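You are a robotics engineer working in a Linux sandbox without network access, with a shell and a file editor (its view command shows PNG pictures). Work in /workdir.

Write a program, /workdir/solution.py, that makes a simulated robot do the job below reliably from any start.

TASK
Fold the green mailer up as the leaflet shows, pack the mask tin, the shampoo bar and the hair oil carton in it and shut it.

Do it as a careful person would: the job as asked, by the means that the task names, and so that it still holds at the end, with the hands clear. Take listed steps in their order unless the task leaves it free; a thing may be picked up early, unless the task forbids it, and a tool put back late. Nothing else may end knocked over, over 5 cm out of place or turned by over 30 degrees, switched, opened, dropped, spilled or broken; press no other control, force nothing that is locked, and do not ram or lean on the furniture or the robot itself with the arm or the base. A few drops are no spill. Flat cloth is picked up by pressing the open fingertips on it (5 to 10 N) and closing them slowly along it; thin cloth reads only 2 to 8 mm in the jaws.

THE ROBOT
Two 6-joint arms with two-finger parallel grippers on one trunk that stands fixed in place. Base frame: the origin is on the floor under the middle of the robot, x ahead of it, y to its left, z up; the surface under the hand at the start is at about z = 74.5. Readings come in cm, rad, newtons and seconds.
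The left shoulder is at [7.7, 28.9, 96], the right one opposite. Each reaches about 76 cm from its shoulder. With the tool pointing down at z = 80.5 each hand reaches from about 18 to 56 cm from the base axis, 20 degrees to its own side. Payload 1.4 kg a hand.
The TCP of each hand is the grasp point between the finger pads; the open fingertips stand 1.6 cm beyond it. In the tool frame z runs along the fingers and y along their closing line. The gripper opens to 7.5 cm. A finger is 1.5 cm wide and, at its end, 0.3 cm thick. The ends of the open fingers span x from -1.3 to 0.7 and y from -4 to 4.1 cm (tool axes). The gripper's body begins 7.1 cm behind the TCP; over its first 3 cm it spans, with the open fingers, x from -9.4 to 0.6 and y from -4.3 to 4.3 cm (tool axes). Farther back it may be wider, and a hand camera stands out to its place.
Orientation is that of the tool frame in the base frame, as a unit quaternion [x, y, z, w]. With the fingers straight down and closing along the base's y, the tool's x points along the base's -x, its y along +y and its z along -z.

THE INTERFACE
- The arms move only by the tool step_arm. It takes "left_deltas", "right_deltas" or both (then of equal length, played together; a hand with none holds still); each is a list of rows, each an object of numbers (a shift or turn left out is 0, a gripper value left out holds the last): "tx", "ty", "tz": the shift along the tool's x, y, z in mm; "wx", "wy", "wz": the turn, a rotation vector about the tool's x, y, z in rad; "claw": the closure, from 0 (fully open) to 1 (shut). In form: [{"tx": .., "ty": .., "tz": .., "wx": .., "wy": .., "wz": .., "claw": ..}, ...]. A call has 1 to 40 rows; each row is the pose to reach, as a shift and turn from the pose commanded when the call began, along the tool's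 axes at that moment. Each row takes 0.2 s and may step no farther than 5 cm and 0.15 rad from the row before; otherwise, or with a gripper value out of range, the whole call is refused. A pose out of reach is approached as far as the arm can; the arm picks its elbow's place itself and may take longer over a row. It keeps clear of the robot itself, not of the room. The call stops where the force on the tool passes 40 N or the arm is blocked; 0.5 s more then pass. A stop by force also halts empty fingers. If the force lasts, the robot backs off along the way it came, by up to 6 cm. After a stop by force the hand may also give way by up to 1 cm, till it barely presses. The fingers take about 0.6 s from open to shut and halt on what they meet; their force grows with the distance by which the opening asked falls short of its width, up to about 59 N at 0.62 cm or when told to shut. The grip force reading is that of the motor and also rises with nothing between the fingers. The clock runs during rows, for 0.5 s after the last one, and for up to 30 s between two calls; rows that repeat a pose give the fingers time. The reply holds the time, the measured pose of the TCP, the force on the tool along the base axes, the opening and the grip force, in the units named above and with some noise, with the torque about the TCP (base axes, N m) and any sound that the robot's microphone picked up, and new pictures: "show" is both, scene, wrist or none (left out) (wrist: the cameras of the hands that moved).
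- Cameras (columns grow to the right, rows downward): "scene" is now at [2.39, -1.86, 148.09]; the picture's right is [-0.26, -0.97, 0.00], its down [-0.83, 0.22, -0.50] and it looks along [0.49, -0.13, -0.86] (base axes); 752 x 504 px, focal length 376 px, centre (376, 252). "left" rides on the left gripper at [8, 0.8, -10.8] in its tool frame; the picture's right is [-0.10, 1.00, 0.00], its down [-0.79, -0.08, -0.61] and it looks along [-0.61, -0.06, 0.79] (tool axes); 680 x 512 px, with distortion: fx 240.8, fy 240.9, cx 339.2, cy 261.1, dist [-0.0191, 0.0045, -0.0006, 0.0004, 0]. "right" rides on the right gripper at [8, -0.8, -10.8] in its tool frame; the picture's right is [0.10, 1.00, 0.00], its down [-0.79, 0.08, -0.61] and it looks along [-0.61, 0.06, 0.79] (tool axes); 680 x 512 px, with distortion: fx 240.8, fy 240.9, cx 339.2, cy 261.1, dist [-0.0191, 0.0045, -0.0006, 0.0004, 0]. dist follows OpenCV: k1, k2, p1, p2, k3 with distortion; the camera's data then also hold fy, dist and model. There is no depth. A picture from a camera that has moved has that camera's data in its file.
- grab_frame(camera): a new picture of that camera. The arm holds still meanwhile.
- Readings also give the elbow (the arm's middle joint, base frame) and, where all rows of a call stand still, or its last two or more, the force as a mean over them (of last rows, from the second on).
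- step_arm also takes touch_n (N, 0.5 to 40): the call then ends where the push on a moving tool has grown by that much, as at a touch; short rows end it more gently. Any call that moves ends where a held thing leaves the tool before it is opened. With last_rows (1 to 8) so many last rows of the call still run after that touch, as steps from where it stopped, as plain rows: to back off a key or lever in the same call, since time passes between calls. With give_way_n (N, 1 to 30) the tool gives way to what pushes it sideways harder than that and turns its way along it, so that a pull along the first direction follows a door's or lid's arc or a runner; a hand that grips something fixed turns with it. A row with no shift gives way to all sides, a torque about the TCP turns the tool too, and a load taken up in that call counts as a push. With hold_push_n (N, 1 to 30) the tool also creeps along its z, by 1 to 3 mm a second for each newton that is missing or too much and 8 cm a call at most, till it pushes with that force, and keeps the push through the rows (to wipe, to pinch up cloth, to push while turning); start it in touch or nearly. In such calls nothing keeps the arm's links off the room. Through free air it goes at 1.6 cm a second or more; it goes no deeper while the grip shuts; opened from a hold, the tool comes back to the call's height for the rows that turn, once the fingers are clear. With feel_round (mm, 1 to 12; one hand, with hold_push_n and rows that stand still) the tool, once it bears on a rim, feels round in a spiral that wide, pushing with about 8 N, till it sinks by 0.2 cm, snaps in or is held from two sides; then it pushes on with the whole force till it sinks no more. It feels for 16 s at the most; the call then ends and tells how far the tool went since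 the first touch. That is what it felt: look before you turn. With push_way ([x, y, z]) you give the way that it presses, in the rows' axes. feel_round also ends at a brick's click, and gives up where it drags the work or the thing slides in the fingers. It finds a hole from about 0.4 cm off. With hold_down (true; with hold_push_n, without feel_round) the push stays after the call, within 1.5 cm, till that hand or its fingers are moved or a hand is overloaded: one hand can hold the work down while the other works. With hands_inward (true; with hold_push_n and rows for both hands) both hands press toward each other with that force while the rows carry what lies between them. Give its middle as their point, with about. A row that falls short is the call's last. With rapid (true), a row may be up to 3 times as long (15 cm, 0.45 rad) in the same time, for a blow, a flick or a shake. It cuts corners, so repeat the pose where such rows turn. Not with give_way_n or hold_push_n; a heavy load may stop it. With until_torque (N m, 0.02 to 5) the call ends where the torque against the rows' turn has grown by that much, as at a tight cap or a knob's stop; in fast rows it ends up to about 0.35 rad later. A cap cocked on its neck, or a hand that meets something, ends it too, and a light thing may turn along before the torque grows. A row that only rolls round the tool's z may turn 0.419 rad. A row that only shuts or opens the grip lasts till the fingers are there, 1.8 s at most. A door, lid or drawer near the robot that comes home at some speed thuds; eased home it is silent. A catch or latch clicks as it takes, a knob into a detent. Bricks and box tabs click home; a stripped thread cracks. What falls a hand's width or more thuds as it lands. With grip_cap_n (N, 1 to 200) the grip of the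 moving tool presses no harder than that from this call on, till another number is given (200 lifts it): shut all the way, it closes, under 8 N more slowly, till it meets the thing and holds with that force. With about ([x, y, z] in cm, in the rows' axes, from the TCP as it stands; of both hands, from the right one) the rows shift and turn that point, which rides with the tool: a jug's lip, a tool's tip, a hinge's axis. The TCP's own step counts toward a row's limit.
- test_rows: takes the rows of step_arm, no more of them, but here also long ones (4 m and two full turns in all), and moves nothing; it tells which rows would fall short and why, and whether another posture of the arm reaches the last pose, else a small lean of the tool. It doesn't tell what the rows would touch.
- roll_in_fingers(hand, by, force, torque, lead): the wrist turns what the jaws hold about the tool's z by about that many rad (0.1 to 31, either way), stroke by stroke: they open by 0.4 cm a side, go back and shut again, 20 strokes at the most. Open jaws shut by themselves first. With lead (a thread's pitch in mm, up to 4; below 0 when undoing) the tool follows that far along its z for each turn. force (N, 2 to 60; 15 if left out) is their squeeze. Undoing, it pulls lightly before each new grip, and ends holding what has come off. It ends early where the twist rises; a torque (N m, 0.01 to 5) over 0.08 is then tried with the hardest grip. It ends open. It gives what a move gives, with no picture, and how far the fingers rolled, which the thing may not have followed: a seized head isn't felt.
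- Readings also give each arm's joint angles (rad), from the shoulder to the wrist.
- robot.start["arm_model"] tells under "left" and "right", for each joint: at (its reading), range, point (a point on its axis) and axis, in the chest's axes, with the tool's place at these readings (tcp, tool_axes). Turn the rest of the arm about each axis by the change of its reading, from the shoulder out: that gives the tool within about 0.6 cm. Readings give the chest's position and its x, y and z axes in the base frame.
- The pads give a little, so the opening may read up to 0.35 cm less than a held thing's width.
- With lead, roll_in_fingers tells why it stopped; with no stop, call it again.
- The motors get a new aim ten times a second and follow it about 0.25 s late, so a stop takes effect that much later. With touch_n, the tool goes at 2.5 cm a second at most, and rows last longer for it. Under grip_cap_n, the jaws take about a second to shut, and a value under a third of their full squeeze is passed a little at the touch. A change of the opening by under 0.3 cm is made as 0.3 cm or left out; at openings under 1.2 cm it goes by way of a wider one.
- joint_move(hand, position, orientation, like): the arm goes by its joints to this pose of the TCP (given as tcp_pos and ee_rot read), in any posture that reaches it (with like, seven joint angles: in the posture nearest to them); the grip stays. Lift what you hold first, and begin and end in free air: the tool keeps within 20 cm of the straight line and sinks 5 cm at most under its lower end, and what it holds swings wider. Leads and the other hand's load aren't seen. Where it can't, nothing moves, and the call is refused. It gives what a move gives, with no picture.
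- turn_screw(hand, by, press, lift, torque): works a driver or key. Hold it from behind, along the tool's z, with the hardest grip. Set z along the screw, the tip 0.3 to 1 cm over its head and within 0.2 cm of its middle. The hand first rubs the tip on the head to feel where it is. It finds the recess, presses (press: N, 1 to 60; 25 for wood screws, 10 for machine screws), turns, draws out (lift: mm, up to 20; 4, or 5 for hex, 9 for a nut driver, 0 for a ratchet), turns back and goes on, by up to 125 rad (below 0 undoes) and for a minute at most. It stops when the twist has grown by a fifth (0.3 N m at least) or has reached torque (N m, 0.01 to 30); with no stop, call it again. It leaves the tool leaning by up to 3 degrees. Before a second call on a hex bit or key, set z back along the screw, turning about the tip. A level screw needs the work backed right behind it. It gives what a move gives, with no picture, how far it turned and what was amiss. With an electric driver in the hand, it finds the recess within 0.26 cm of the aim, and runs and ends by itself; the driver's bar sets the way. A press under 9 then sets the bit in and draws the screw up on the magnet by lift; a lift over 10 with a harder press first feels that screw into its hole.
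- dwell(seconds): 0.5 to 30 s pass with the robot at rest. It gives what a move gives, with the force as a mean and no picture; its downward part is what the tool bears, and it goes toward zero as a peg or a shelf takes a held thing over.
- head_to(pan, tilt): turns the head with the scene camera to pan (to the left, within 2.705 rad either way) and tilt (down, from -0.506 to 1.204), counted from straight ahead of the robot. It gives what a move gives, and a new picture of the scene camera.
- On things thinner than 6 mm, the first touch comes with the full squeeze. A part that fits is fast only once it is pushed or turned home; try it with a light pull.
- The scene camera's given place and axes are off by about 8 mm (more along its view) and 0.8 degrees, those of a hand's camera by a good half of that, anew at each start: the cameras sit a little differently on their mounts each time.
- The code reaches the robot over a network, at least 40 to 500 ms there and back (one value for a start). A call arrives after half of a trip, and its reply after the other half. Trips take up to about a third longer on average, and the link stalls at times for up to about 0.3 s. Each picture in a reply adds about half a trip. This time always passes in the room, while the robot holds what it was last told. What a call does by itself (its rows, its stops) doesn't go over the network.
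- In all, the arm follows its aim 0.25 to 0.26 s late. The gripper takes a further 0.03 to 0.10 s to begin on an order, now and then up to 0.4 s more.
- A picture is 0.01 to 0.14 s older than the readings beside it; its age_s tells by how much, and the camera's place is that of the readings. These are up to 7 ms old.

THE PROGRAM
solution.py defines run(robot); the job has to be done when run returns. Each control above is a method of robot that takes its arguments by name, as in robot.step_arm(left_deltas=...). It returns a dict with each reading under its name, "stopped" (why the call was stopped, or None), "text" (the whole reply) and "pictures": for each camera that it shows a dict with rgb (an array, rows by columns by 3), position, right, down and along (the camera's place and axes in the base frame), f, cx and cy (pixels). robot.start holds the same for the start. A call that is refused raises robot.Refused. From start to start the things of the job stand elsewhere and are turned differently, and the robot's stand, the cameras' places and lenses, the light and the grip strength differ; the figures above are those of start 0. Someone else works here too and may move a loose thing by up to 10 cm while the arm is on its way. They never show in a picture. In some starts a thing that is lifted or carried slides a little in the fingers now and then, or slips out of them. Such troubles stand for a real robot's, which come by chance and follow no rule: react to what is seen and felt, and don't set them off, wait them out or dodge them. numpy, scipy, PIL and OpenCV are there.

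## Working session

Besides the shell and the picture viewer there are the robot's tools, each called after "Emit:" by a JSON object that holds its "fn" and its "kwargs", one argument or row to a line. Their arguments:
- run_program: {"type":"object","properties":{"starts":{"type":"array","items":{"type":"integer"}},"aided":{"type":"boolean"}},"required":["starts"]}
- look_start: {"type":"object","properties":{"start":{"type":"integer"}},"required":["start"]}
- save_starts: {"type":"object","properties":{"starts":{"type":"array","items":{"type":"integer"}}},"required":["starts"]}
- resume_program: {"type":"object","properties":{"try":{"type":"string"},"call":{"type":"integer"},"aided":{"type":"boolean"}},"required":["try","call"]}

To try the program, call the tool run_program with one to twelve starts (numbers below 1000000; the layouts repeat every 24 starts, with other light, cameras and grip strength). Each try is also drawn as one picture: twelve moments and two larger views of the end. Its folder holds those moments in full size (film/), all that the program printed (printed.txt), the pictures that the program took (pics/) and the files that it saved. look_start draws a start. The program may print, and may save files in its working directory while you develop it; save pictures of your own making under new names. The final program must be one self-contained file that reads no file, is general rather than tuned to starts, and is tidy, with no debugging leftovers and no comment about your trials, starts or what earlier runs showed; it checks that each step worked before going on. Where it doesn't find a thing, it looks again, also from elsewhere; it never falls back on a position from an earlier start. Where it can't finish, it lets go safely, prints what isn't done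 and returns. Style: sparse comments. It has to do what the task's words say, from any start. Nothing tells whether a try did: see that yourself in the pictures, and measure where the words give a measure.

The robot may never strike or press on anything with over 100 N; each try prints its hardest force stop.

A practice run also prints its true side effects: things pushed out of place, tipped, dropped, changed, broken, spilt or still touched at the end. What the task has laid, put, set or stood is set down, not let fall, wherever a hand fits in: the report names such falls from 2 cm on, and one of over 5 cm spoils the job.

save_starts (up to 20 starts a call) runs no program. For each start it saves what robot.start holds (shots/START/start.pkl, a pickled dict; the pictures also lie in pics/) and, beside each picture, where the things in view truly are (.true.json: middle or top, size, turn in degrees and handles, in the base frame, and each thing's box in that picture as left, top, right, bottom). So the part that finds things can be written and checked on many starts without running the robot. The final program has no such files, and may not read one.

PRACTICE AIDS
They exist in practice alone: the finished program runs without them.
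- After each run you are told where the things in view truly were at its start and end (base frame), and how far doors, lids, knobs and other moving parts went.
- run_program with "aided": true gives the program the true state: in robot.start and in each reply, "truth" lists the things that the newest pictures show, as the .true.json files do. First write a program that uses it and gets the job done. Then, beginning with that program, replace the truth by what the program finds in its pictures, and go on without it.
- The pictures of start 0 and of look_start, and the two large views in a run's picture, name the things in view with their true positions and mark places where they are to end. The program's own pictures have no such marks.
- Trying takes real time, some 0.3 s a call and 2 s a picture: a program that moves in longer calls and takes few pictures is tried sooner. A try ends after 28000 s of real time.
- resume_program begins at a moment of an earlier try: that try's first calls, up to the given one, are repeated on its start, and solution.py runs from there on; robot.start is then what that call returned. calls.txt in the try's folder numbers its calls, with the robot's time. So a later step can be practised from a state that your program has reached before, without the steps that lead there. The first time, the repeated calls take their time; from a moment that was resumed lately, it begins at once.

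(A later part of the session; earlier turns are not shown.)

```bash
cd /workdir; cat dev/a_base.py dev/b_mailer.py
```

```text
import re
from itertools import product

import numpy as np
import cv2
from scipy.ndimage import gaussian_filter1d, map_coordinates
from scipy.optimize import least_squares
from scipy.spatial.transform import Rotation as Rot

# Lengths are in cm and angles in degrees, except for joint angles (rad).
HANDS = ('left', 'right')
SIDE = {'left': 1, 'right': -1}
OTHER = {'left': 'right', 'right': 'left'}
EX, EY, EZ = np.eye(3)
DOWN = np.diag([-1.0, 1.0, -1.0])
TABLE = 74.5
TIP = 1.65


class Trouble(Exception):
    pass


def unit(v):
    return np.asarray(v, float) / np.linalg.norm(v)


def sind(deg):
    return np.sin(np.radians(deg))


def cosd(deg):
    return np.cos(np.radians(deg))


def rot(axis, deg):
    return cv2.Rodrigues(unit(axis) * np.radians(deg))[0]


def rotvec(R):
    return Rot.from_matrix(R).as_rotvec()


def pose(p, R=None):
    T = np.eye(4)
    T[:3, 3] = p
    if R is not None:
        T[:3, :3] = R
    return T


def small(x):
    return pose(x[:3], cv2.Rodrigues(np.radians(np.asarray(x[3:6], float)))[0])


def inv(T):
    return pose(-T[:3, :3].T @ T[:3, 3], T[:3, :3].T)


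def apply(T, pts):
    return np.asarray(pts, float) @ T[:3, :3].T + T[:3, 3]


def gap(A, B):
    return np.linalg.norm(A[:3, 3] - B[:3, 3]), np.degrees(np.linalg.norm(rotvec(A[:3, :3].T @ B[:3, :3])))


def blend(A, B, s):
    w = rotvec(A[:3, :3].T @ B[:3, :3])
    return pose(A[:3, 3] + s * (B[:3, 3] - A[:3, 3]), A[:3, :3] @ cv2.Rodrigues(s * w)[0])


def shifted(T, d):
    return pose(T[:3, 3] + d, T[:3, :3])


def heading(T):
    return np.degrees(np.arctan2(T[1, 0], T[0, 0]))


def wrap(deg):
    return (deg + 180) % 360 - 180


# ---------------------------------------------------------------- kinematics

LIMITS = np.array([[-2.58, 3.01], [-1.53, 2.05], [0.035, 3.05], [-1.535, 1.535], [0.035, 3.1], [-2.059, 2.059]])
STIFFNESS = np.array([80, 80, 80, 10, 10, 10.0])
FRICTION = np.radians([0.16, 0.37, 0.24, 0.29, 0.32, 0.21])
UPPER, FORE, FORE_BEND = 26.4, np.hypot(24.5, 6.0), np.arctan2(6.0, 24.5)


def joints(hand, T):
    """Joint angles for a tool pose, and the room to the nearest limit (rad; below 0 it is out of reach)."""
    s = SIDE[hand]
    w = apply(T, [-4.4, 0, -16.63]) - [6, 30 * s, 96]
    a = np.arctan2(w[1], w[0])
    R = rot(EZ, -np.degrees(a)) @ T[:3, :3]
    z = R[:, 2]
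    yaw, pitch = np.arcsin(np.clip(z[1], -1, 1)), np.arctan2(-z[2], z[0])
    r, h = np.hypot(w[0], w[1]) - 2 - 7.4 * np.cos(pitch), w[2] + 7.4 * np.sin(pitch)
    d = np.hypot(r, h)
    bend = np.arccos(np.clip((d * d - UPPER ** 2 - FORE ** 2) / (2 * UPPER * FORE), -1, 1))
    q2 = np.arctan2(r, h) - np.arctan2(FORE * np.sin(bend), UPPER + FORE * np.cos(bend))
    q3 = bend + FORE_BEND
    y = (rot(EY, np.degrees(pitch)) @ rot(EZ, np.degrees(yaw))).T @ R[:, 1]
    q = np.array([-s * a, q2, q3, pitch - q2 - q3 + np.pi / 2, np.pi / 2 + s * yaw, -s * np.arctan2(y[2], y[1])])
    return q, min((q - LIMITS[:, 0]).min(), (LIMITS[:, 1] - q).min(), (UPPER + FORE - 0.5 - d) / 10)


def chain(hand, q):
    """The tool's pose for joint angles (or a stack of them), with a point on each joint and its axis."""
    s = SIDE[hand]
    spots = np.array([[6, 0, 96], [8, 0, 96], [8, 0, 122.4], [32.5, 0, 128.4], [39.9, 0, 128.4], [39.9, 0, 128.4]]) + [0, 30 * s, 0]
    T, points, axes = np.tile(np.eye(4), q.shape[:-1] + (1, 1)), [], []
    for p, a, angle in zip(spots, (-s * EZ, EY, EY, EY, s * EZ, -s * EX), (q - np.array([0, 0, 1, 0, 1, 0]) * np.pi / 2).T):
        points.append(T[..., :3, :3] @ p + T[..., :3, 3])
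        axes.append(T[..., :3, :3] @ a)
        K = np.array([[0, -a[2], a[1], 0], [a[2], 0, -a[0], 0], [-a[1], a[0], 0, 0], [0, 0, 0, 0]])
        K[:3, 3] = -K[:3, :3] @ p
        T = T @ (np.eye(4) + np.multiply.outer(np.sin(angle), K) + np.multiply.outer(1 - np.cos(angle), K @ K))
    return T @ pose([56.53, 30 * s, 124], np.column_stack([-EZ, EY, EX])), np.array(points), np.array(axes)


def weight_torques(hand, q):
    T, p, axes = chain(hand, q)
    centres = np.array([p[0], (p[1] + p[2]) / 2, (p[2] + p[3]) / 2, (p[3] + p[4]) / 2, p[4], apply(T, [-3.5, 0, -10])])
    kg = np.array([0, 1.4, 1.0, 0.45, 0.4, 0.7])
    return np.array([np.cross(kg[i:] @ (centres[i:] - p[i]), -0.0981 * EZ) @ axes[i] for i in range(6)])


def capsules(hand, T, width):
    _, p, axes = chain(hand, joints(hand, T)[0])
    up, w, camera = axes[4] * SIDE[hand], width / 2, [8, 0.8 * SIDE[hand], -10.8]
    in_tool = [([-4.4, 0, -10], [-4.4, 0, -17], 3.3), (camera, camera, 2.2), (camera, [-2, 0, -12.3], 0.8),
               ([-8, -3, -8], [-8, 3, -8], 1.6), ([-0.8, -3, -8], [-0.8, 3, -8], 1.6)]
    for s in (1, -1):
        in_tool += [([-8, 3 * s, -8], [-0.8, 3 * s, -8], 1.6), ([-8, s * (w + 1.4), -5.8], [-0.8, s * (w + 1.4), -5], 1.5),
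                    ([0, s * w, 1.2], [-0.5, s * (w + 1.2), -4], 0.7), ([-0.3, s * w, 1], [-5, s * (w + 1.2), -4], 0.7)]
    parts = [(*apply(T, [a, b]), r) for a, b, r in in_tool]
    parts += [(p[4], p[4] + 7 * up, 3.8), (p[3] - 1.5 * axes[3], p[3] + 1.5 * axes[3], 4), (p[2], p[3], 4)]
    return [np.array(column) for column in zip(*parts)]


def arm_gap(one, two):
    """The least distance between two sets of capsules."""
    a, u, b, v = one[0][:, None], (one[1] - one[0])[:, None], two[0][None], (two[1] - two[0])[None]
    uu, vv, uv = (u * u).sum(-1) + 1e-9, (v * v).sum(-1) + 1e-9, (u * v).sum(-1)
    ur, vr = (u * (a - b)).sum(-1), (v * (a - b)).sum(-1)
    s = np.clip((uv * vr - ur * vv) / (uu * vv - uv * uv + 1e-9), 0, 1)
    t = np.clip((uv * s + vr) / vv, 0, 1)
    s = np.clip((uv * t - ur) / uu, 0, 1)
    return (np.linalg.norm(a - b + u * s[..., None] - v * t[..., None], axis=-1) - one[2][:, None] - two[2][None]).min()


def gripper_gaps(T, width, points):
    """The distance of each point from a gripper's wedge-shaped fingers and its body."""
    x, y, z = apply(inv(T), points).T
    side = np.abs(y) - width / 2
    ramp = z - np.interp(x, [-9.4, -8, -6, -4, -2, -0.55], [-5.1, -4.8, -3.7, -2, 0, TIP])
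    flare = side - np.interp(z, [-4, -2, 0, TIP], [2.7, 1.5, 0.6, 0.2])
    fingers = np.max([z - TIP, -7.1 - z, x - 0.55, -9.4 - x, 0.7 * ramp, -side, 0.9 * flare], axis=0)
    return np.minimum(fingers, np.max([z + 7.1, -10.1 - z, x - 0.6, -9.4 - x, np.abs(y) - 4.3], axis=0))


def point_gaps(T, width, parts, points):
    a, b, r = (column[[0, 1, 2, -3, -2, -1]] for column in parts)
    u, d = b - a, points[:, None] - a
    s = np.clip((d * u).sum(-1) / ((u * u).sum(-1) + 1e-9), 0, 1)
    return np.minimum(gripper_gaps(T, width, points), (np.linalg.norm(d - s[..., None] * u, axis=-1) - r).min(1))


def slab_gap(parts):
    """The least distance of the capsules from the robot's own top plate."""
    P = np.linspace(parts[0], parts[1], 5)
    return (np.hypot(np.maximum(P[..., 0] - 14.5, 0), np.maximum(P[..., 2] - 89.3, 0)) - parts[2]).min()


def lowest(parts):
    return (np.minimum(parts[0][:, 2], parts[1][:, 2]) - parts[2]).min()


def read_pose(reply, hand):
    return pose(reply[hand + '_tcp_pos'], Rot.from_quat(reply[hand + '_ee_rot']).as_matrix())


class Calibration:
    """What lies between readings and truth: joint offsets, sag under load, and the seats of camera and shoulder."""
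    PRIOR = np.r_[np.zeros(6), 0, 0.03, 0.06, 0.4, 0.4, 0.1, np.zeros(12)]
    SPREAD = np.r_[1, 1, 1, 3, 3, 3, 0.01, 0.04, 0.05, 0.15, 0.15, 0.05, [0.35] * 3, [0.3] * 3, 0.15, 0.15, 0.15, 0.7, 0.7, 0.01]

    def __init__(self, hand):
        self.hand, self.x = hand, self.PRIOR.copy()

    def slip(self, torques, slack):
        play = 0.1 * np.tanh(torques / 0.05 - 1.5 * slack / FRICTION)
        return np.radians(self.x[:6] + self.x[6:12] * torques + play)

    def seat(self):
        return small(self.x[12:18])

    def stand(self):
        shoulder = pose([6, 30 * SIDE[self.hand], 96])
        return shoulder @ small(self.x[18:]) @ inv(shoulder)


# ---------------------------------------------------------------- the mailer
# Its frame: origin in the middle of the base panel's board, x to its right end, y to the lid, z up.

HALF_BOARD = 0.15


def both_halves(half):
    return half + [(-x, y) for x, y in half[::-1]]


def panel_table():
    """For each panel of the flat blank: its parent, a point on its crease, the way out from that, and its outline."""
    table = {
        'base': (None, (0, 0), EX, both_halves([(9.82, -5.65), (9.82, 5.65)])),
        'front': ('base', (0, -5.65), -EY, both_halves([(0.01, -11.05), (0.9, -11.95), (9.5, -11.95), (9.5, -5.65)])),
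        'back': ('base', (0, 5.65), EY, both_halves([(9.5, 5.65), (9.5, 11.96)])),
        'lid': ('back', (0, 11.96), EY, both_halves([(8.7, 11.96), (8.7, 22.9)])),
        'tuck': ('lid', (0, 22.9), EY, both_halves([(8.28, 22.9), (8.28, 26.47), (8.11, 27.33), (7.62, 28.06), (6.89, 28.55), (6.03, 28.72)]))}
    ear = [(9.5, 6.0), (14.77, 6.0), (14.77, 10.2), (12.14, 11.68), (9.5, 11.68)]
    for s in (1, -1):
        for name, parent, outline in (
                ('front ear', 'front', [(x, -y) for x, y in ear[::-1]]), ('back ear', 'back', ear),
                ('outer', 'base', [(9.82, -5.82), (16.13, -5.82), (16.13, 5.82), (9.82, 5.82)]),
                ('top', ('outer', s), [(16.13, -5.6), (16.82, -5.4), (16.82, 5.4), (16.13, 5.6)]),
                ('inner', ('top', s), [(16.82, -5.39), (23, -5.1), (23, 5.1), (16.82, 5.39)]),
                ('wing', 'lid', [(8.7, 12.1), (10, 12.55), (11, 13.11), (12, 13.99), (13, 15.18), (14.14, 16.91), (14.14, 20.46), (8.7, 22.39)])):
            table[name, s] = parent, (s * outline[0][0], 0), s * EX, [(s * x, y) for x, y in outline[::s]]
    return {name: (parent, np.r_[spot, 0], out, np.c_[outline, np.zeros(len(outline))]) for name, (parent, spot, out, outline) in table.items()}


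def along_outline(outline, spacing):
    """Points along a closed outline, and the way that it runs at each."""
    points, ways = [], []
    for a, b in zip(outline, np.roll(outline, -1, axis=0)):
        n = int(np.ceil(np.linalg.norm(b - a) / spacing))
        points += list(a + (np.arange(n)[:, None] + 0.5) / n * (b - a))
        ways += [unit(b - a)] * n
    return np.array(points), np.array(ways)


def covering(outline):
    grid = np.mgrid[-23:23:1.2, -12:29:1.2].reshape(2, -1).T
    inside = [cv2.pointPolygonTest(outline[:, :2].astype(np.float32), p, False) > 0 for p in grid.tolist()]
    return np.r_[outline, along_outline(outline, 0.6)[0], np.c_[grid, np.zeros(len(grid))][inside]]


PANELS = panel_table()
COVER = {name: covering(panel[3]) for name, panel in PANELS.items()}


class Mailer:
    """The mailer's pose M and the angle by which each panel is folded against its parent."""

    def __init__(self, M, angle=()):
        self.M, self.angle = M, {**dict.fromkeys(PANELS, 0.0), **dict(angle)}

    def folded(self, changes):
        return Mailer(self.M, {**self.angle, **changes})

    def frames(self):
        """What takes each panel from the flat blank to where it is, in the mailer's frame."""
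        out = {None: np.eye(4)}
        for name, (parent, spot, way, _) in PANELS.items():
            R = rot((way[1], -way[0], 0), self.angle[name])
            out[name] = out[parent] @ pose(spot - R @ spot, R)
        return out

    def point(self, name, x, y, z=0.0):
        return apply(self.frames()[name], (x, y, z))

    def normal(self, name):
        return self.frames()[name][:3, 2]

    def cloud(self, names=PANELS):
        frames = self.frames()
        return np.vstack([apply(self.M @ frames[name], COVER[name]) for name in names])
```

```bash
cd /workdir; cat dev/b_view.py dev/c_arms.py
```

```text
# ---------------------------------------------------------------- pictures

class View:
    """A picture with its camera: T takes camera axes (right, down, along) into the base frame."""

    def __init__(self, pic):
        self.rgb = np.asarray(pic['rgb'])
        U, _, V = np.linalg.svd(np.column_stack([pic['right'], pic['down'], pic['along']]))
        self.T = self.given = pose(pic['position'], U @ V)
        self.f = np.array([pic['f'], pic.get('fy', pic['f'])])
        self.c = np.array([pic['cx'], pic['cy']])
        self.dist = np.array(pic.get('dist', np.zeros(5)), float)
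        im = self.rgb.astype(np.float32)
        self.green = im[..., 1] - im[..., 0]
        self.tint = self.green / (im.sum(2) + 30)

    def pixels(self, P):
        z = np.maximum(P[..., 2], 1e-3)
        x, y = np.clip(P[..., 0] / z, -2.2, 2.2), np.clip(P[..., 1] / z, -2.2, 2.2)
        k1, k2, p1, p2, k3 = self.dist
        r2 = x * x + y * y
        g = 1 + r2 * (k1 + r2 * (k2 + r2 * k3))
        return np.stack([x * g + 2 * p1 * x * y + p2 * (r2 + 2 * x * x),
                         y * g + p1 * (r2 + 2 * y * y) + 2 * p2 * x * y], -1) * self.f + self.c

    def project(self, pts):
        return self.pixels(apply(inv(self.T), pts))

    def rays(self, uv):
        K = np.array([[self.f[0], 0, self.c[0]], [0, self.f[1], self.c[1]], [0, 0, 1]])
        xy = cv2.undistortPoints(np.asarray(uv, float).reshape(-1, 1, 2), K, self.dist).reshape(-1, 2)
        return np.c_[xy, np.ones(len(xy))] @ self.T[:3, :3].T

    def on_level(self, uv, z):
        d = self.rays(uv)
        return self.T[:3, 3] + d * ((z - self.T[2, 3]) / d[:, 2:])

    def sample(self, image, pts):
        uv = self.project(pts).astype(np.float32)
        return cv2.remap(image, uv[..., 0], uv[..., 1], cv2.INTER_LINEAR)


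# ---------------------------------------------------------------- the flat blank

RIGHT_HALF = [
    [(1.2, -11.95), (9.3, -11.95)], [(9.8, -11.68), (12.14, -11.68), (14.77, -10.2), (14.77, -6.5)],
    [(14.9, -5.82), (16.0, -5.82)], [(16.9, -5.39), (23, -5.1), (23, -4.2)], [(23, -1.8), (23, 1.8)],
    [(23, 4.2), (23, 5.1), (16.9, 5.39)], [(16, 5.82), (14.9, 5.82)],
    [(14.77, 6.5), (14.77, 10.2), (12.14, 11.68), (10.3, 11.68)],
    [(10, 12.55), (11, 13.11), (12, 13.99), (13, 15.18), (14.14, 16.91), (14.14, 20.46), (9, 22.28)],
    [(8.28, 23.3), (8.28, 26.47), (8.11, 27.33), (7.62, 28.06), (6.89, 28.55), (6.03, 28.72), (0, 28.72)]]
SILHOUETTE = np.vstack([np.vstack(RIGHT_HALF), np.vstack(RIGHT_HALF)[::-1] * [-1, 1]])


def blank_outline():
    pts, ways = [], []
    for run in RIGHT_HALF:
        for a, b in zip(np.array(run), np.array(run[1:])):
            n = int(np.ceil(np.linalg.norm(b - a) / 0.3))
            pts += list(a + (np.arange(n)[:, None] + 0.5) / n * (b - a))
            ways += [unit([(b - a)[1], (a - b)[0]])] * n
    pts, ways = np.c_[pts, np.full(len(pts), HALF_BOARD)], np.c_[ways, np.zeros(len(ways))]
    return np.r_[pts, pts * [-1, 1, 1]], np.r_[ways, ways * [-1, 1, 1]]


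def outline_hits(view, C, reach):
    """Where green turns to wood across the outline, for the mailer at C in camera axes."""
    P, N = blank_outline()
    uv = view.pixels(apply(C, P))
    t = view.pixels(apply(C, P + 0.05 * np.cross(EZ, N))) - uv
    n = t[:, ::-1] * [1, -1] / (np.linalg.norm(t, axis=1, keepdims=True) + 1e-9)
    n *= np.sign(((view.pixels(apply(C, P + 0.05 * N)) - uv) * n).sum(1, keepdims=True))
    s = np.arange(-reach - 4, reach + 4.01, 0.5)
    Q = (uv[:, None] + s[None, :, None] * n[:, None]).T[::-1]
    green, tint = (map_coordinates(im, Q, order=1, cval=np.nan).T for im in (view.green, view.tint))
    drop = -gaussian_filter1d(np.nan_to_num(green), 1.5, axis=1, order=1)
    score = np.zeros_like(drop)
    score[:, 8:-8] = (tint[:, :-16] > 0.06) & (tint[:, 16:] < -0.025)
    score *= drop * (1 - 0.5 * np.abs(s) / (reach + 4))
    i, k = np.arange(len(P)), np.clip(score.argmax(1), 1, len(s) - 2)
    a, b, c = drop[i, k - 1], drop[i, k], drop[i, k + 1]
    off = s[k] + 0.5 * np.clip(0.5 * (a - c) / (a - 2 * b + c - 1e-9), -1, 1)
    good = (score[i, k] > 1.2) & (apply(C, P)[:, 2] > 2)
    return P[good], (uv + off[:, None] * n)[good], n[good]


def fit_blank(view, M, reaches=(40, 25, 15, 8, 5, 3, 3)):
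    """The flat blank's pose in camera axes, refined from M, and that fit's information matrix; or None."""
    C = inv(view.T) @ M
    for reach in reaches:
        P, hits, n = outline_hits(view, C, reach)
        if len(P) < 80:
            return None
        for _ in range(3):
            def misses(x):
                return ((view.pixels(apply(small(x) @ C, P)) - hits) * n).sum(1)
            r = misses(np.zeros(6))
            J = np.array([(misses(1e-4 * e) - r) / 1e-4 for e in np.eye(6)]).T
            w = 1 / (1 + (r / max(0.6, reach / 4)) ** 2)
            H = J.T @ (J * w[:, None])
            C = small(-np.linalg.solve(H + np.diag([1, 1, 1, 0.12, 0.12, 0.12]) * (reach / 3) ** 2, J.T @ (w * r))) @ C
    return (C, H) if np.mean(np.abs(r) < 0.7) > 0.8 else None


def search_blank(view):
    """The flat blank's rough pose, from its silhouette at any heading; or None."""
    cell = 0.5
    ys, xs = np.meshgrid(np.arange(-75, 75, cell), np.arange(-15, 110, cell))
    tint = view.sample(view.tint, np.stack([xs, ys, np.full_like(xs, TABLE)], -1))
    votes = (tint > 0.06).astype(np.float32) - (tint < -0.04)
    half, best = 62, (0, None)
    for yaw in range(0, 360, 3):
        shape = np.zeros((2 * half + 1, 2 * half + 1), np.uint8)
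        corners = SILHOUETTE @ rot(EZ, yaw)[:2, :2].T / cell + half
        cv2.fillPoly(shape, [np.round(corners[:, ::-1] * 16).astype(np.int32)], 1, shift=4)
        _, score, _, (j, i) = cv2.minMaxLoc(cv2.matchTemplate(votes, shape.astype(np.float32), cv2.TM_CCORR))
        if score / shape.sum() > best[0]:
            spot = [xs[i + half, j + half], ys[i + half, j + half], TABLE + HALF_BOARD]
            best = score / shape.sum(), pose(spot, rot(EZ, yaw))
    return best[1] if best[0] > 0.6 else None


# ---------------------------------------------------------------- moving

def tool(tip, z, x, finger=0.0):
    """The tool pose with fingers along z and camera toward x that puts a fingertip (at y = finger) on a point."""
    z = unit(z)
    x = unit(x - z * np.dot(x, z))
    R = np.column_stack([x, np.cross(z, x), z])
    return pose(tip - R @ [0, finger, TIP], R)


def lever(hand, q, point):
    """Joint torques (N m) for each newton of a force at a point given in tool axes."""
    T, p, axes = chain(hand, q)
    return np.cross(axes, apply(T, point) - p) / 100


class Aim:
    """A true tool pose, with the opening and the force that the tool is to exert at a point of its own."""

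    def __init__(self, T, width=None, push=(0, 0, 0), point=(0, 0, TIP)):
        self.T, self.width, self.push, self.point = T, width, np.array(push, float), np.array(point, float)

    def toward(self, other, s):
        width = self.width if other.width is None else self.width + s * (other.width - self.width)
        return Aim(blend(self.T, other.T, s), width, self.push + s * (other.push - self.push), other.point if other.push.any() else self.point)

    def but(self, **changes):
        return Aim(**{**vars(self), **changes})


def parked(hand):
    return Aim(pose([30, 34 * SIDE[hand], 95], DOWN))


class Arm:
    """One arm: what was asked of it, and the soft joints between an order and the true pose."""

    def __init__(self, hand, reply):
        self.hand, self.cal, self.reply = hand, Calibration(hand), reply
        self.sent = read_pose(reply, hand)
        self.slack, self.trim = np.zeros(6), np.zeros(6)
        self.aim = Aim(self.at(), 7.5)

    def read(self):
        return joints(self.hand, read_pose(self.reply, self.hand))[0]

    def strain(self):
        return STIFFNESS * (self.read() - joints(self.hand, self.sent)[0] + self.slack + self.trim)

    def true_joints(self):
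        q = self.read()
        return q + self.cal.slip(weight_torques(self.hand, q) + self.strain(), self.slack)

    def at(self):
        return self.cal.stand() @ chain(self.hand, self.true_joints())[0]

    def solve(self, T):
        return joints(self.hand, inv(self.cal.stand()) @ T)

    def width(self):
        return self.reply[self.hand + '_width']

    def exerts(self):
        weigh = 1 / (STIFFNESS * FRICTION)
        return np.linalg.lstsq(lever(self.hand, self.read(), self.aim.point) * weigh[:, None], -self.strain() * weigh, rcond=None)[0]

    def motors(self, aim):
        q, room = self.solve(aim.T)
        load = -lever(self.hand, q, aim.point) @ aim.push
        return q - self.cal.slip(weight_torques(self.hand, q) + load, self.slack) - load / STIFFNESS, room

    def room(self, aim):
        q, room = self.motors(aim)
        return room if room < 0 else min(room, joints(self.hand, chain(self.hand, q)[0])[1])

    def way(self, aims, step):
        rows, last = [], self.aim
        for aim in aims:
            aim = aim if isinstance(aim, Aim) else Aim(aim)
            d, a = gap(*(chain(self.hand, self.motors(x)[0])[0] for x in (last, aim)))
            squeeze = 0 if aim.width is None else abs(aim.width - last.width)
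            n = int(np.ceil(max(d / step, a / min(6.5, 4 * step), squeeze / (2 * step), 1)))
            rows += [last.toward(aim, (k + 1) / n) for k in range(n)]
            last = rows[-1]
        return rows

    def rows(self, aims):
        """The rows of one call that lead through the aims."""
        start, before, out = inv(self.sent), self.solve(self.aim.T)[0], []
        for self.aim in aims:
            q = self.solve(self.aim.T)[0]
            self.slack = np.clip(self.slack + 2 * (q - before), -FRICTION, FRICTION)
            self.trim = self.trim * np.exp(-np.abs(q - before).max() / 0.3)
            self.sent, before = chain(self.hand, self.motors(self.aim)[0] + self.slack + self.trim)[0], q
            D = start @ self.sent
            values = np.r_[D[:3, 3] * 10, rotvec(D[:3, :3]), np.clip(1 - self.aim.width / 7.5, 0, 1)]
            out.append(dict(zip(('tx', 'ty', 'tz', 'wx', 'wy', 'wz', 'claw'), values.tolist())))
        return out


class Rig:
    """The robot, moved and read in true base coordinates."""

    def __init__(self, robot):
        self.robot, self.arm = robot, {h: Arm(h, robot.start) for h in HANDS}
        self.scene_seat, self.carrying, self.clicks = np.eye(4), False, 0
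        self.note(robot.start)

    def note(self, reply):
        self.reply = self.arm['left'].reply = self.arm['right'].reply = reply
        self.clicks += str(reply.get('heard')).count('click')

    def look(self, camera):
        view = View(self.robot.grab_frame(camera=camera)['pictures'][camera])
        if camera == 'scene':
            view.T = view.given @ self.scene_seat
        else:
            arm = self.arm[camera]
            view.read, view.slack = read_pose(self.reply, camera), arm.slack
            view.T = arm.at() @ inv(view.read) @ view.given @ arm.cal.seat()
        return view

    def clear(self, hand, aims, floor=-np.inf):
        """Whether a way is within reach and keeps off the other arm, the robot's top plate and a floor level."""
        arm, other = self.arm[hand], self.arm[OTHER[hand]]
        rest = capsules(other.hand, other.aim.T, other.aim.width)
        for row in arm.way(aims, 4):
            parts = capsules(hand, row.T, row.width)
            if arm.room(row) < 0.02 or arm_gap(parts, rest) < 1.5 or slab_gap(parts) < 2 or lowest(parts) < floor:
                return False
        return True

    def route(self, hand, goal, points):
        """Aims that lead to a goal around the given points, the other arm, the table and the robot's top plate."""
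        arm, other = self.arm[hand], self.arm[OTHER[hand]]
        rest, width = capsules(other.hand, other.aim.T, other.aim.width), arm.aim.width
        stand, rng = arm.cal.stand(), np.random.default_rng(0)

        def gaps(q):
            T = stand @ chain(hand, q)[0]
            parts, tip = capsules(hand, T, width), apply(T, [0, 0, TIP])
            bounds = min(tip[2] - TABLE, lowest(parts) + 0.3 - TABLE, slab_gap(parts) - 0.5, 43 - abs(tip[1]))
            return T, np.array([point_gaps(T, width, parts, points).min(), arm_gap(parts, rest), bounds, 40 * arm.solve(T)[1] - 2])
        ends = [arm.solve(T)[0] for T in (arm.aim.T, goal.T)]
        funnels = [gaps(q) for q in ends]
        if arm.room(goal) < -0.01:
            raise Trouble(f'a place is out of the {hand} arm\'s reach')

        def free(p, q):
            for s in rng.permutation(np.linspace(0, 1, int(np.abs((q - p) * [50, 50, 40, 28, 22, 10]).max() / 1.5) + 3)[1:]):
                T, now = gaps(p + s * (q - p))
                if (now < np.min([np.minimum(at - 0.15 + 0.25 * gap(T, E)[0], 2) for E, at in funnels], axis=0)).any():
                    return False
            return True

        def ends_tree(q):
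            T = stand @ chain(hand, q)[0]
            exits = [arm.solve(shifted(T, d))[0] for d in (-7 * T[:3, 2], 7 * EZ, 14 * EZ)]
            return [[q]] + [[q, p] for p in exits if free(q, p)]
        path = ends if free(*ends) else None
        trees = [] if path else [ends_tree(q) for q in ends]
        for k in range(0 if path else 1500):
            middle = ends[0] + rng.random() * (ends[1] - ends[0]) + rng.normal(size=6) * min(0.5, 0.15 + k / 400)
            links = [min(tree, key=lambda way: np.abs(way[-1] - middle).sum()) for tree in trees]
            reached = [free(way[-1], middle) for way in links]
            if all(reached):
                path = links[0] + [middle] + links[1][::-1]
                break
            for tree, way, joined in zip(trees, links, reached):
                tree += [way + [middle]] * joined
        if not path:
            raise Trouble(f'there is no free way for the {hand} hand')
        for _ in range(40 if len(path) > 2 else 0):
            (i, u), (j, v) = (divmod(s, 1) for s in np.sort(rng.uniform(0, len(path) - 1, 2)))
            p, q = (path[int(n)] + w * (path[int(n) + 1] - path[int(n)]) for n, w in ((i, u), (j, v)))
            if i < j and free(p, q):
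                path = path[:int(i) + 1] + [p, q] + path[int(j) + 1:]
        line = np.vstack([np.linspace(p, q, 12)[1:] for p, q in zip(path, path[1:])])
        aims, last = [], arm.aim.T
        for T, ahead in zip(*(stand @ chain(hand, part)[0] for part in (line[:-1], line[1:]))):
            if np.max(np.array(gap(last, ahead)) / [3.5, 6]) > 1:
                aims.append(Aim(T))
                last = T
        return aims + [goal.but(width=None)]

    def travel(self, hand, goal, points):
        aim = self.arm[hand].aim
        if goal.width is not None and goal.width < aim.width:
            self.go(hand, aim.but(width=goal.width), step=4, grip=200)
        return self.go(hand, *self.route(hand, goal, points), goal, step=4)

    def park(self, *hands):
        self.move(4, **{h: parked(h).but(width=7.5) for h in hands})

    def move(self, step=2.5, grip=None, **aims):
        """Takes one or both arms through their aims; False if the robot stopped short."""
        ways = {h: self.arm[h].way(a if isinstance(a, list) else [a], step) for h, a in aims.items()}
        for hand, way in ways.items():
            if min(map(self.arm[hand].room, way)) < -0.01:
                raise Trouble(f'a move is out of the {hand} arm\'s reach')
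        while ways:
            count, start = min(40, max(map(len, ways.values()))), {h: self.arm[h].aim for h in HANDS}
            parts = {h: (way + way[-1:] * count)[:count] for h, way in ways.items()}
            rows = {h + '_deltas': self.arm[h].rows(part) for h, part in parts.items()}
            self.note(self.robot.step_arm(**rows, **({'grip_cap_n': grip} if grip else {})))
            why = self.reply['stopped'] or 'out of reach' * ('out of reach' in self.reply['text'])
            if not why:
                ways = {h: way[count:] for h, way in ways.items() if way[count:]}
                continue
            log('STOP', self.reply['t'], why)
            for arm in self.arm.values():
                arm.sent = read_pose(self.reply, arm.hand)
                arm.aim = Aim(arm.at(), arm.aim.width)
            if 'left the tool' not in why or self.carrying:
                return False
            done = int(re.search(r'row (\d+)', why)[1]) - 1
            left = {h: ways[h][min(done, len(ways[h]) - 1):] if h in ways else [start[h]] for h in HANDS}
            ways = {h: self.arm[h].way(way[:1], step) + way[1:] for h, way in left.items()}
        return True

    def go(self, hand, *aims, step=2.5, grip=None):
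        return self.move(step, grip, **{hand: list(aims)})

    def follow(self, hand, *aims, step=0.7, limit=5):
        """Goes through the aims in short calls, each of which pushes harder by what the last one fell short."""
        arm, extra = self.arm[hand], np.zeros(3)
        for aim in arm.way(aims, step):
            if not self.go(hand, aim.but(push=aim.push + extra)):
                return False
            J = lever(hand, arm.read(), aim.point)
            short = (apply(aim.T, aim.point) - apply(arm.at(), aim.point)) / 100
            extra = np.clip(extra + 0.5 * np.linalg.solve(J.T @ (J / STIFFNESS[:, None]), short), -limit, limit)
            if FOLLOW: FOLLOW[0](hand)
        return True

    def settle(self, *hands, within=0.08):
        """Works off what the joints' friction has left of the way, in free air."""
        for _ in range(3):
            off = [h for h in hands if np.linalg.norm(apply(self.arm[h].at(), [0, 0, TIP]) - apply(self.arm[h].aim.T, [0, 0, TIP])) > within]
            if not off:
                return
            for h in off:
                arm = self.arm[h]
                miss = np.clip(arm.solve(arm.aim.T)[0] - arm.true_joints(), -0.02, 0.02)
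                arm.trim += 0.8 * miss
                arm.slack = np.clip(arm.slack + 2 * miss, -FRICTION, FRICTION)
            self.move(**{h: self.arm[h].aim for h in off})
```

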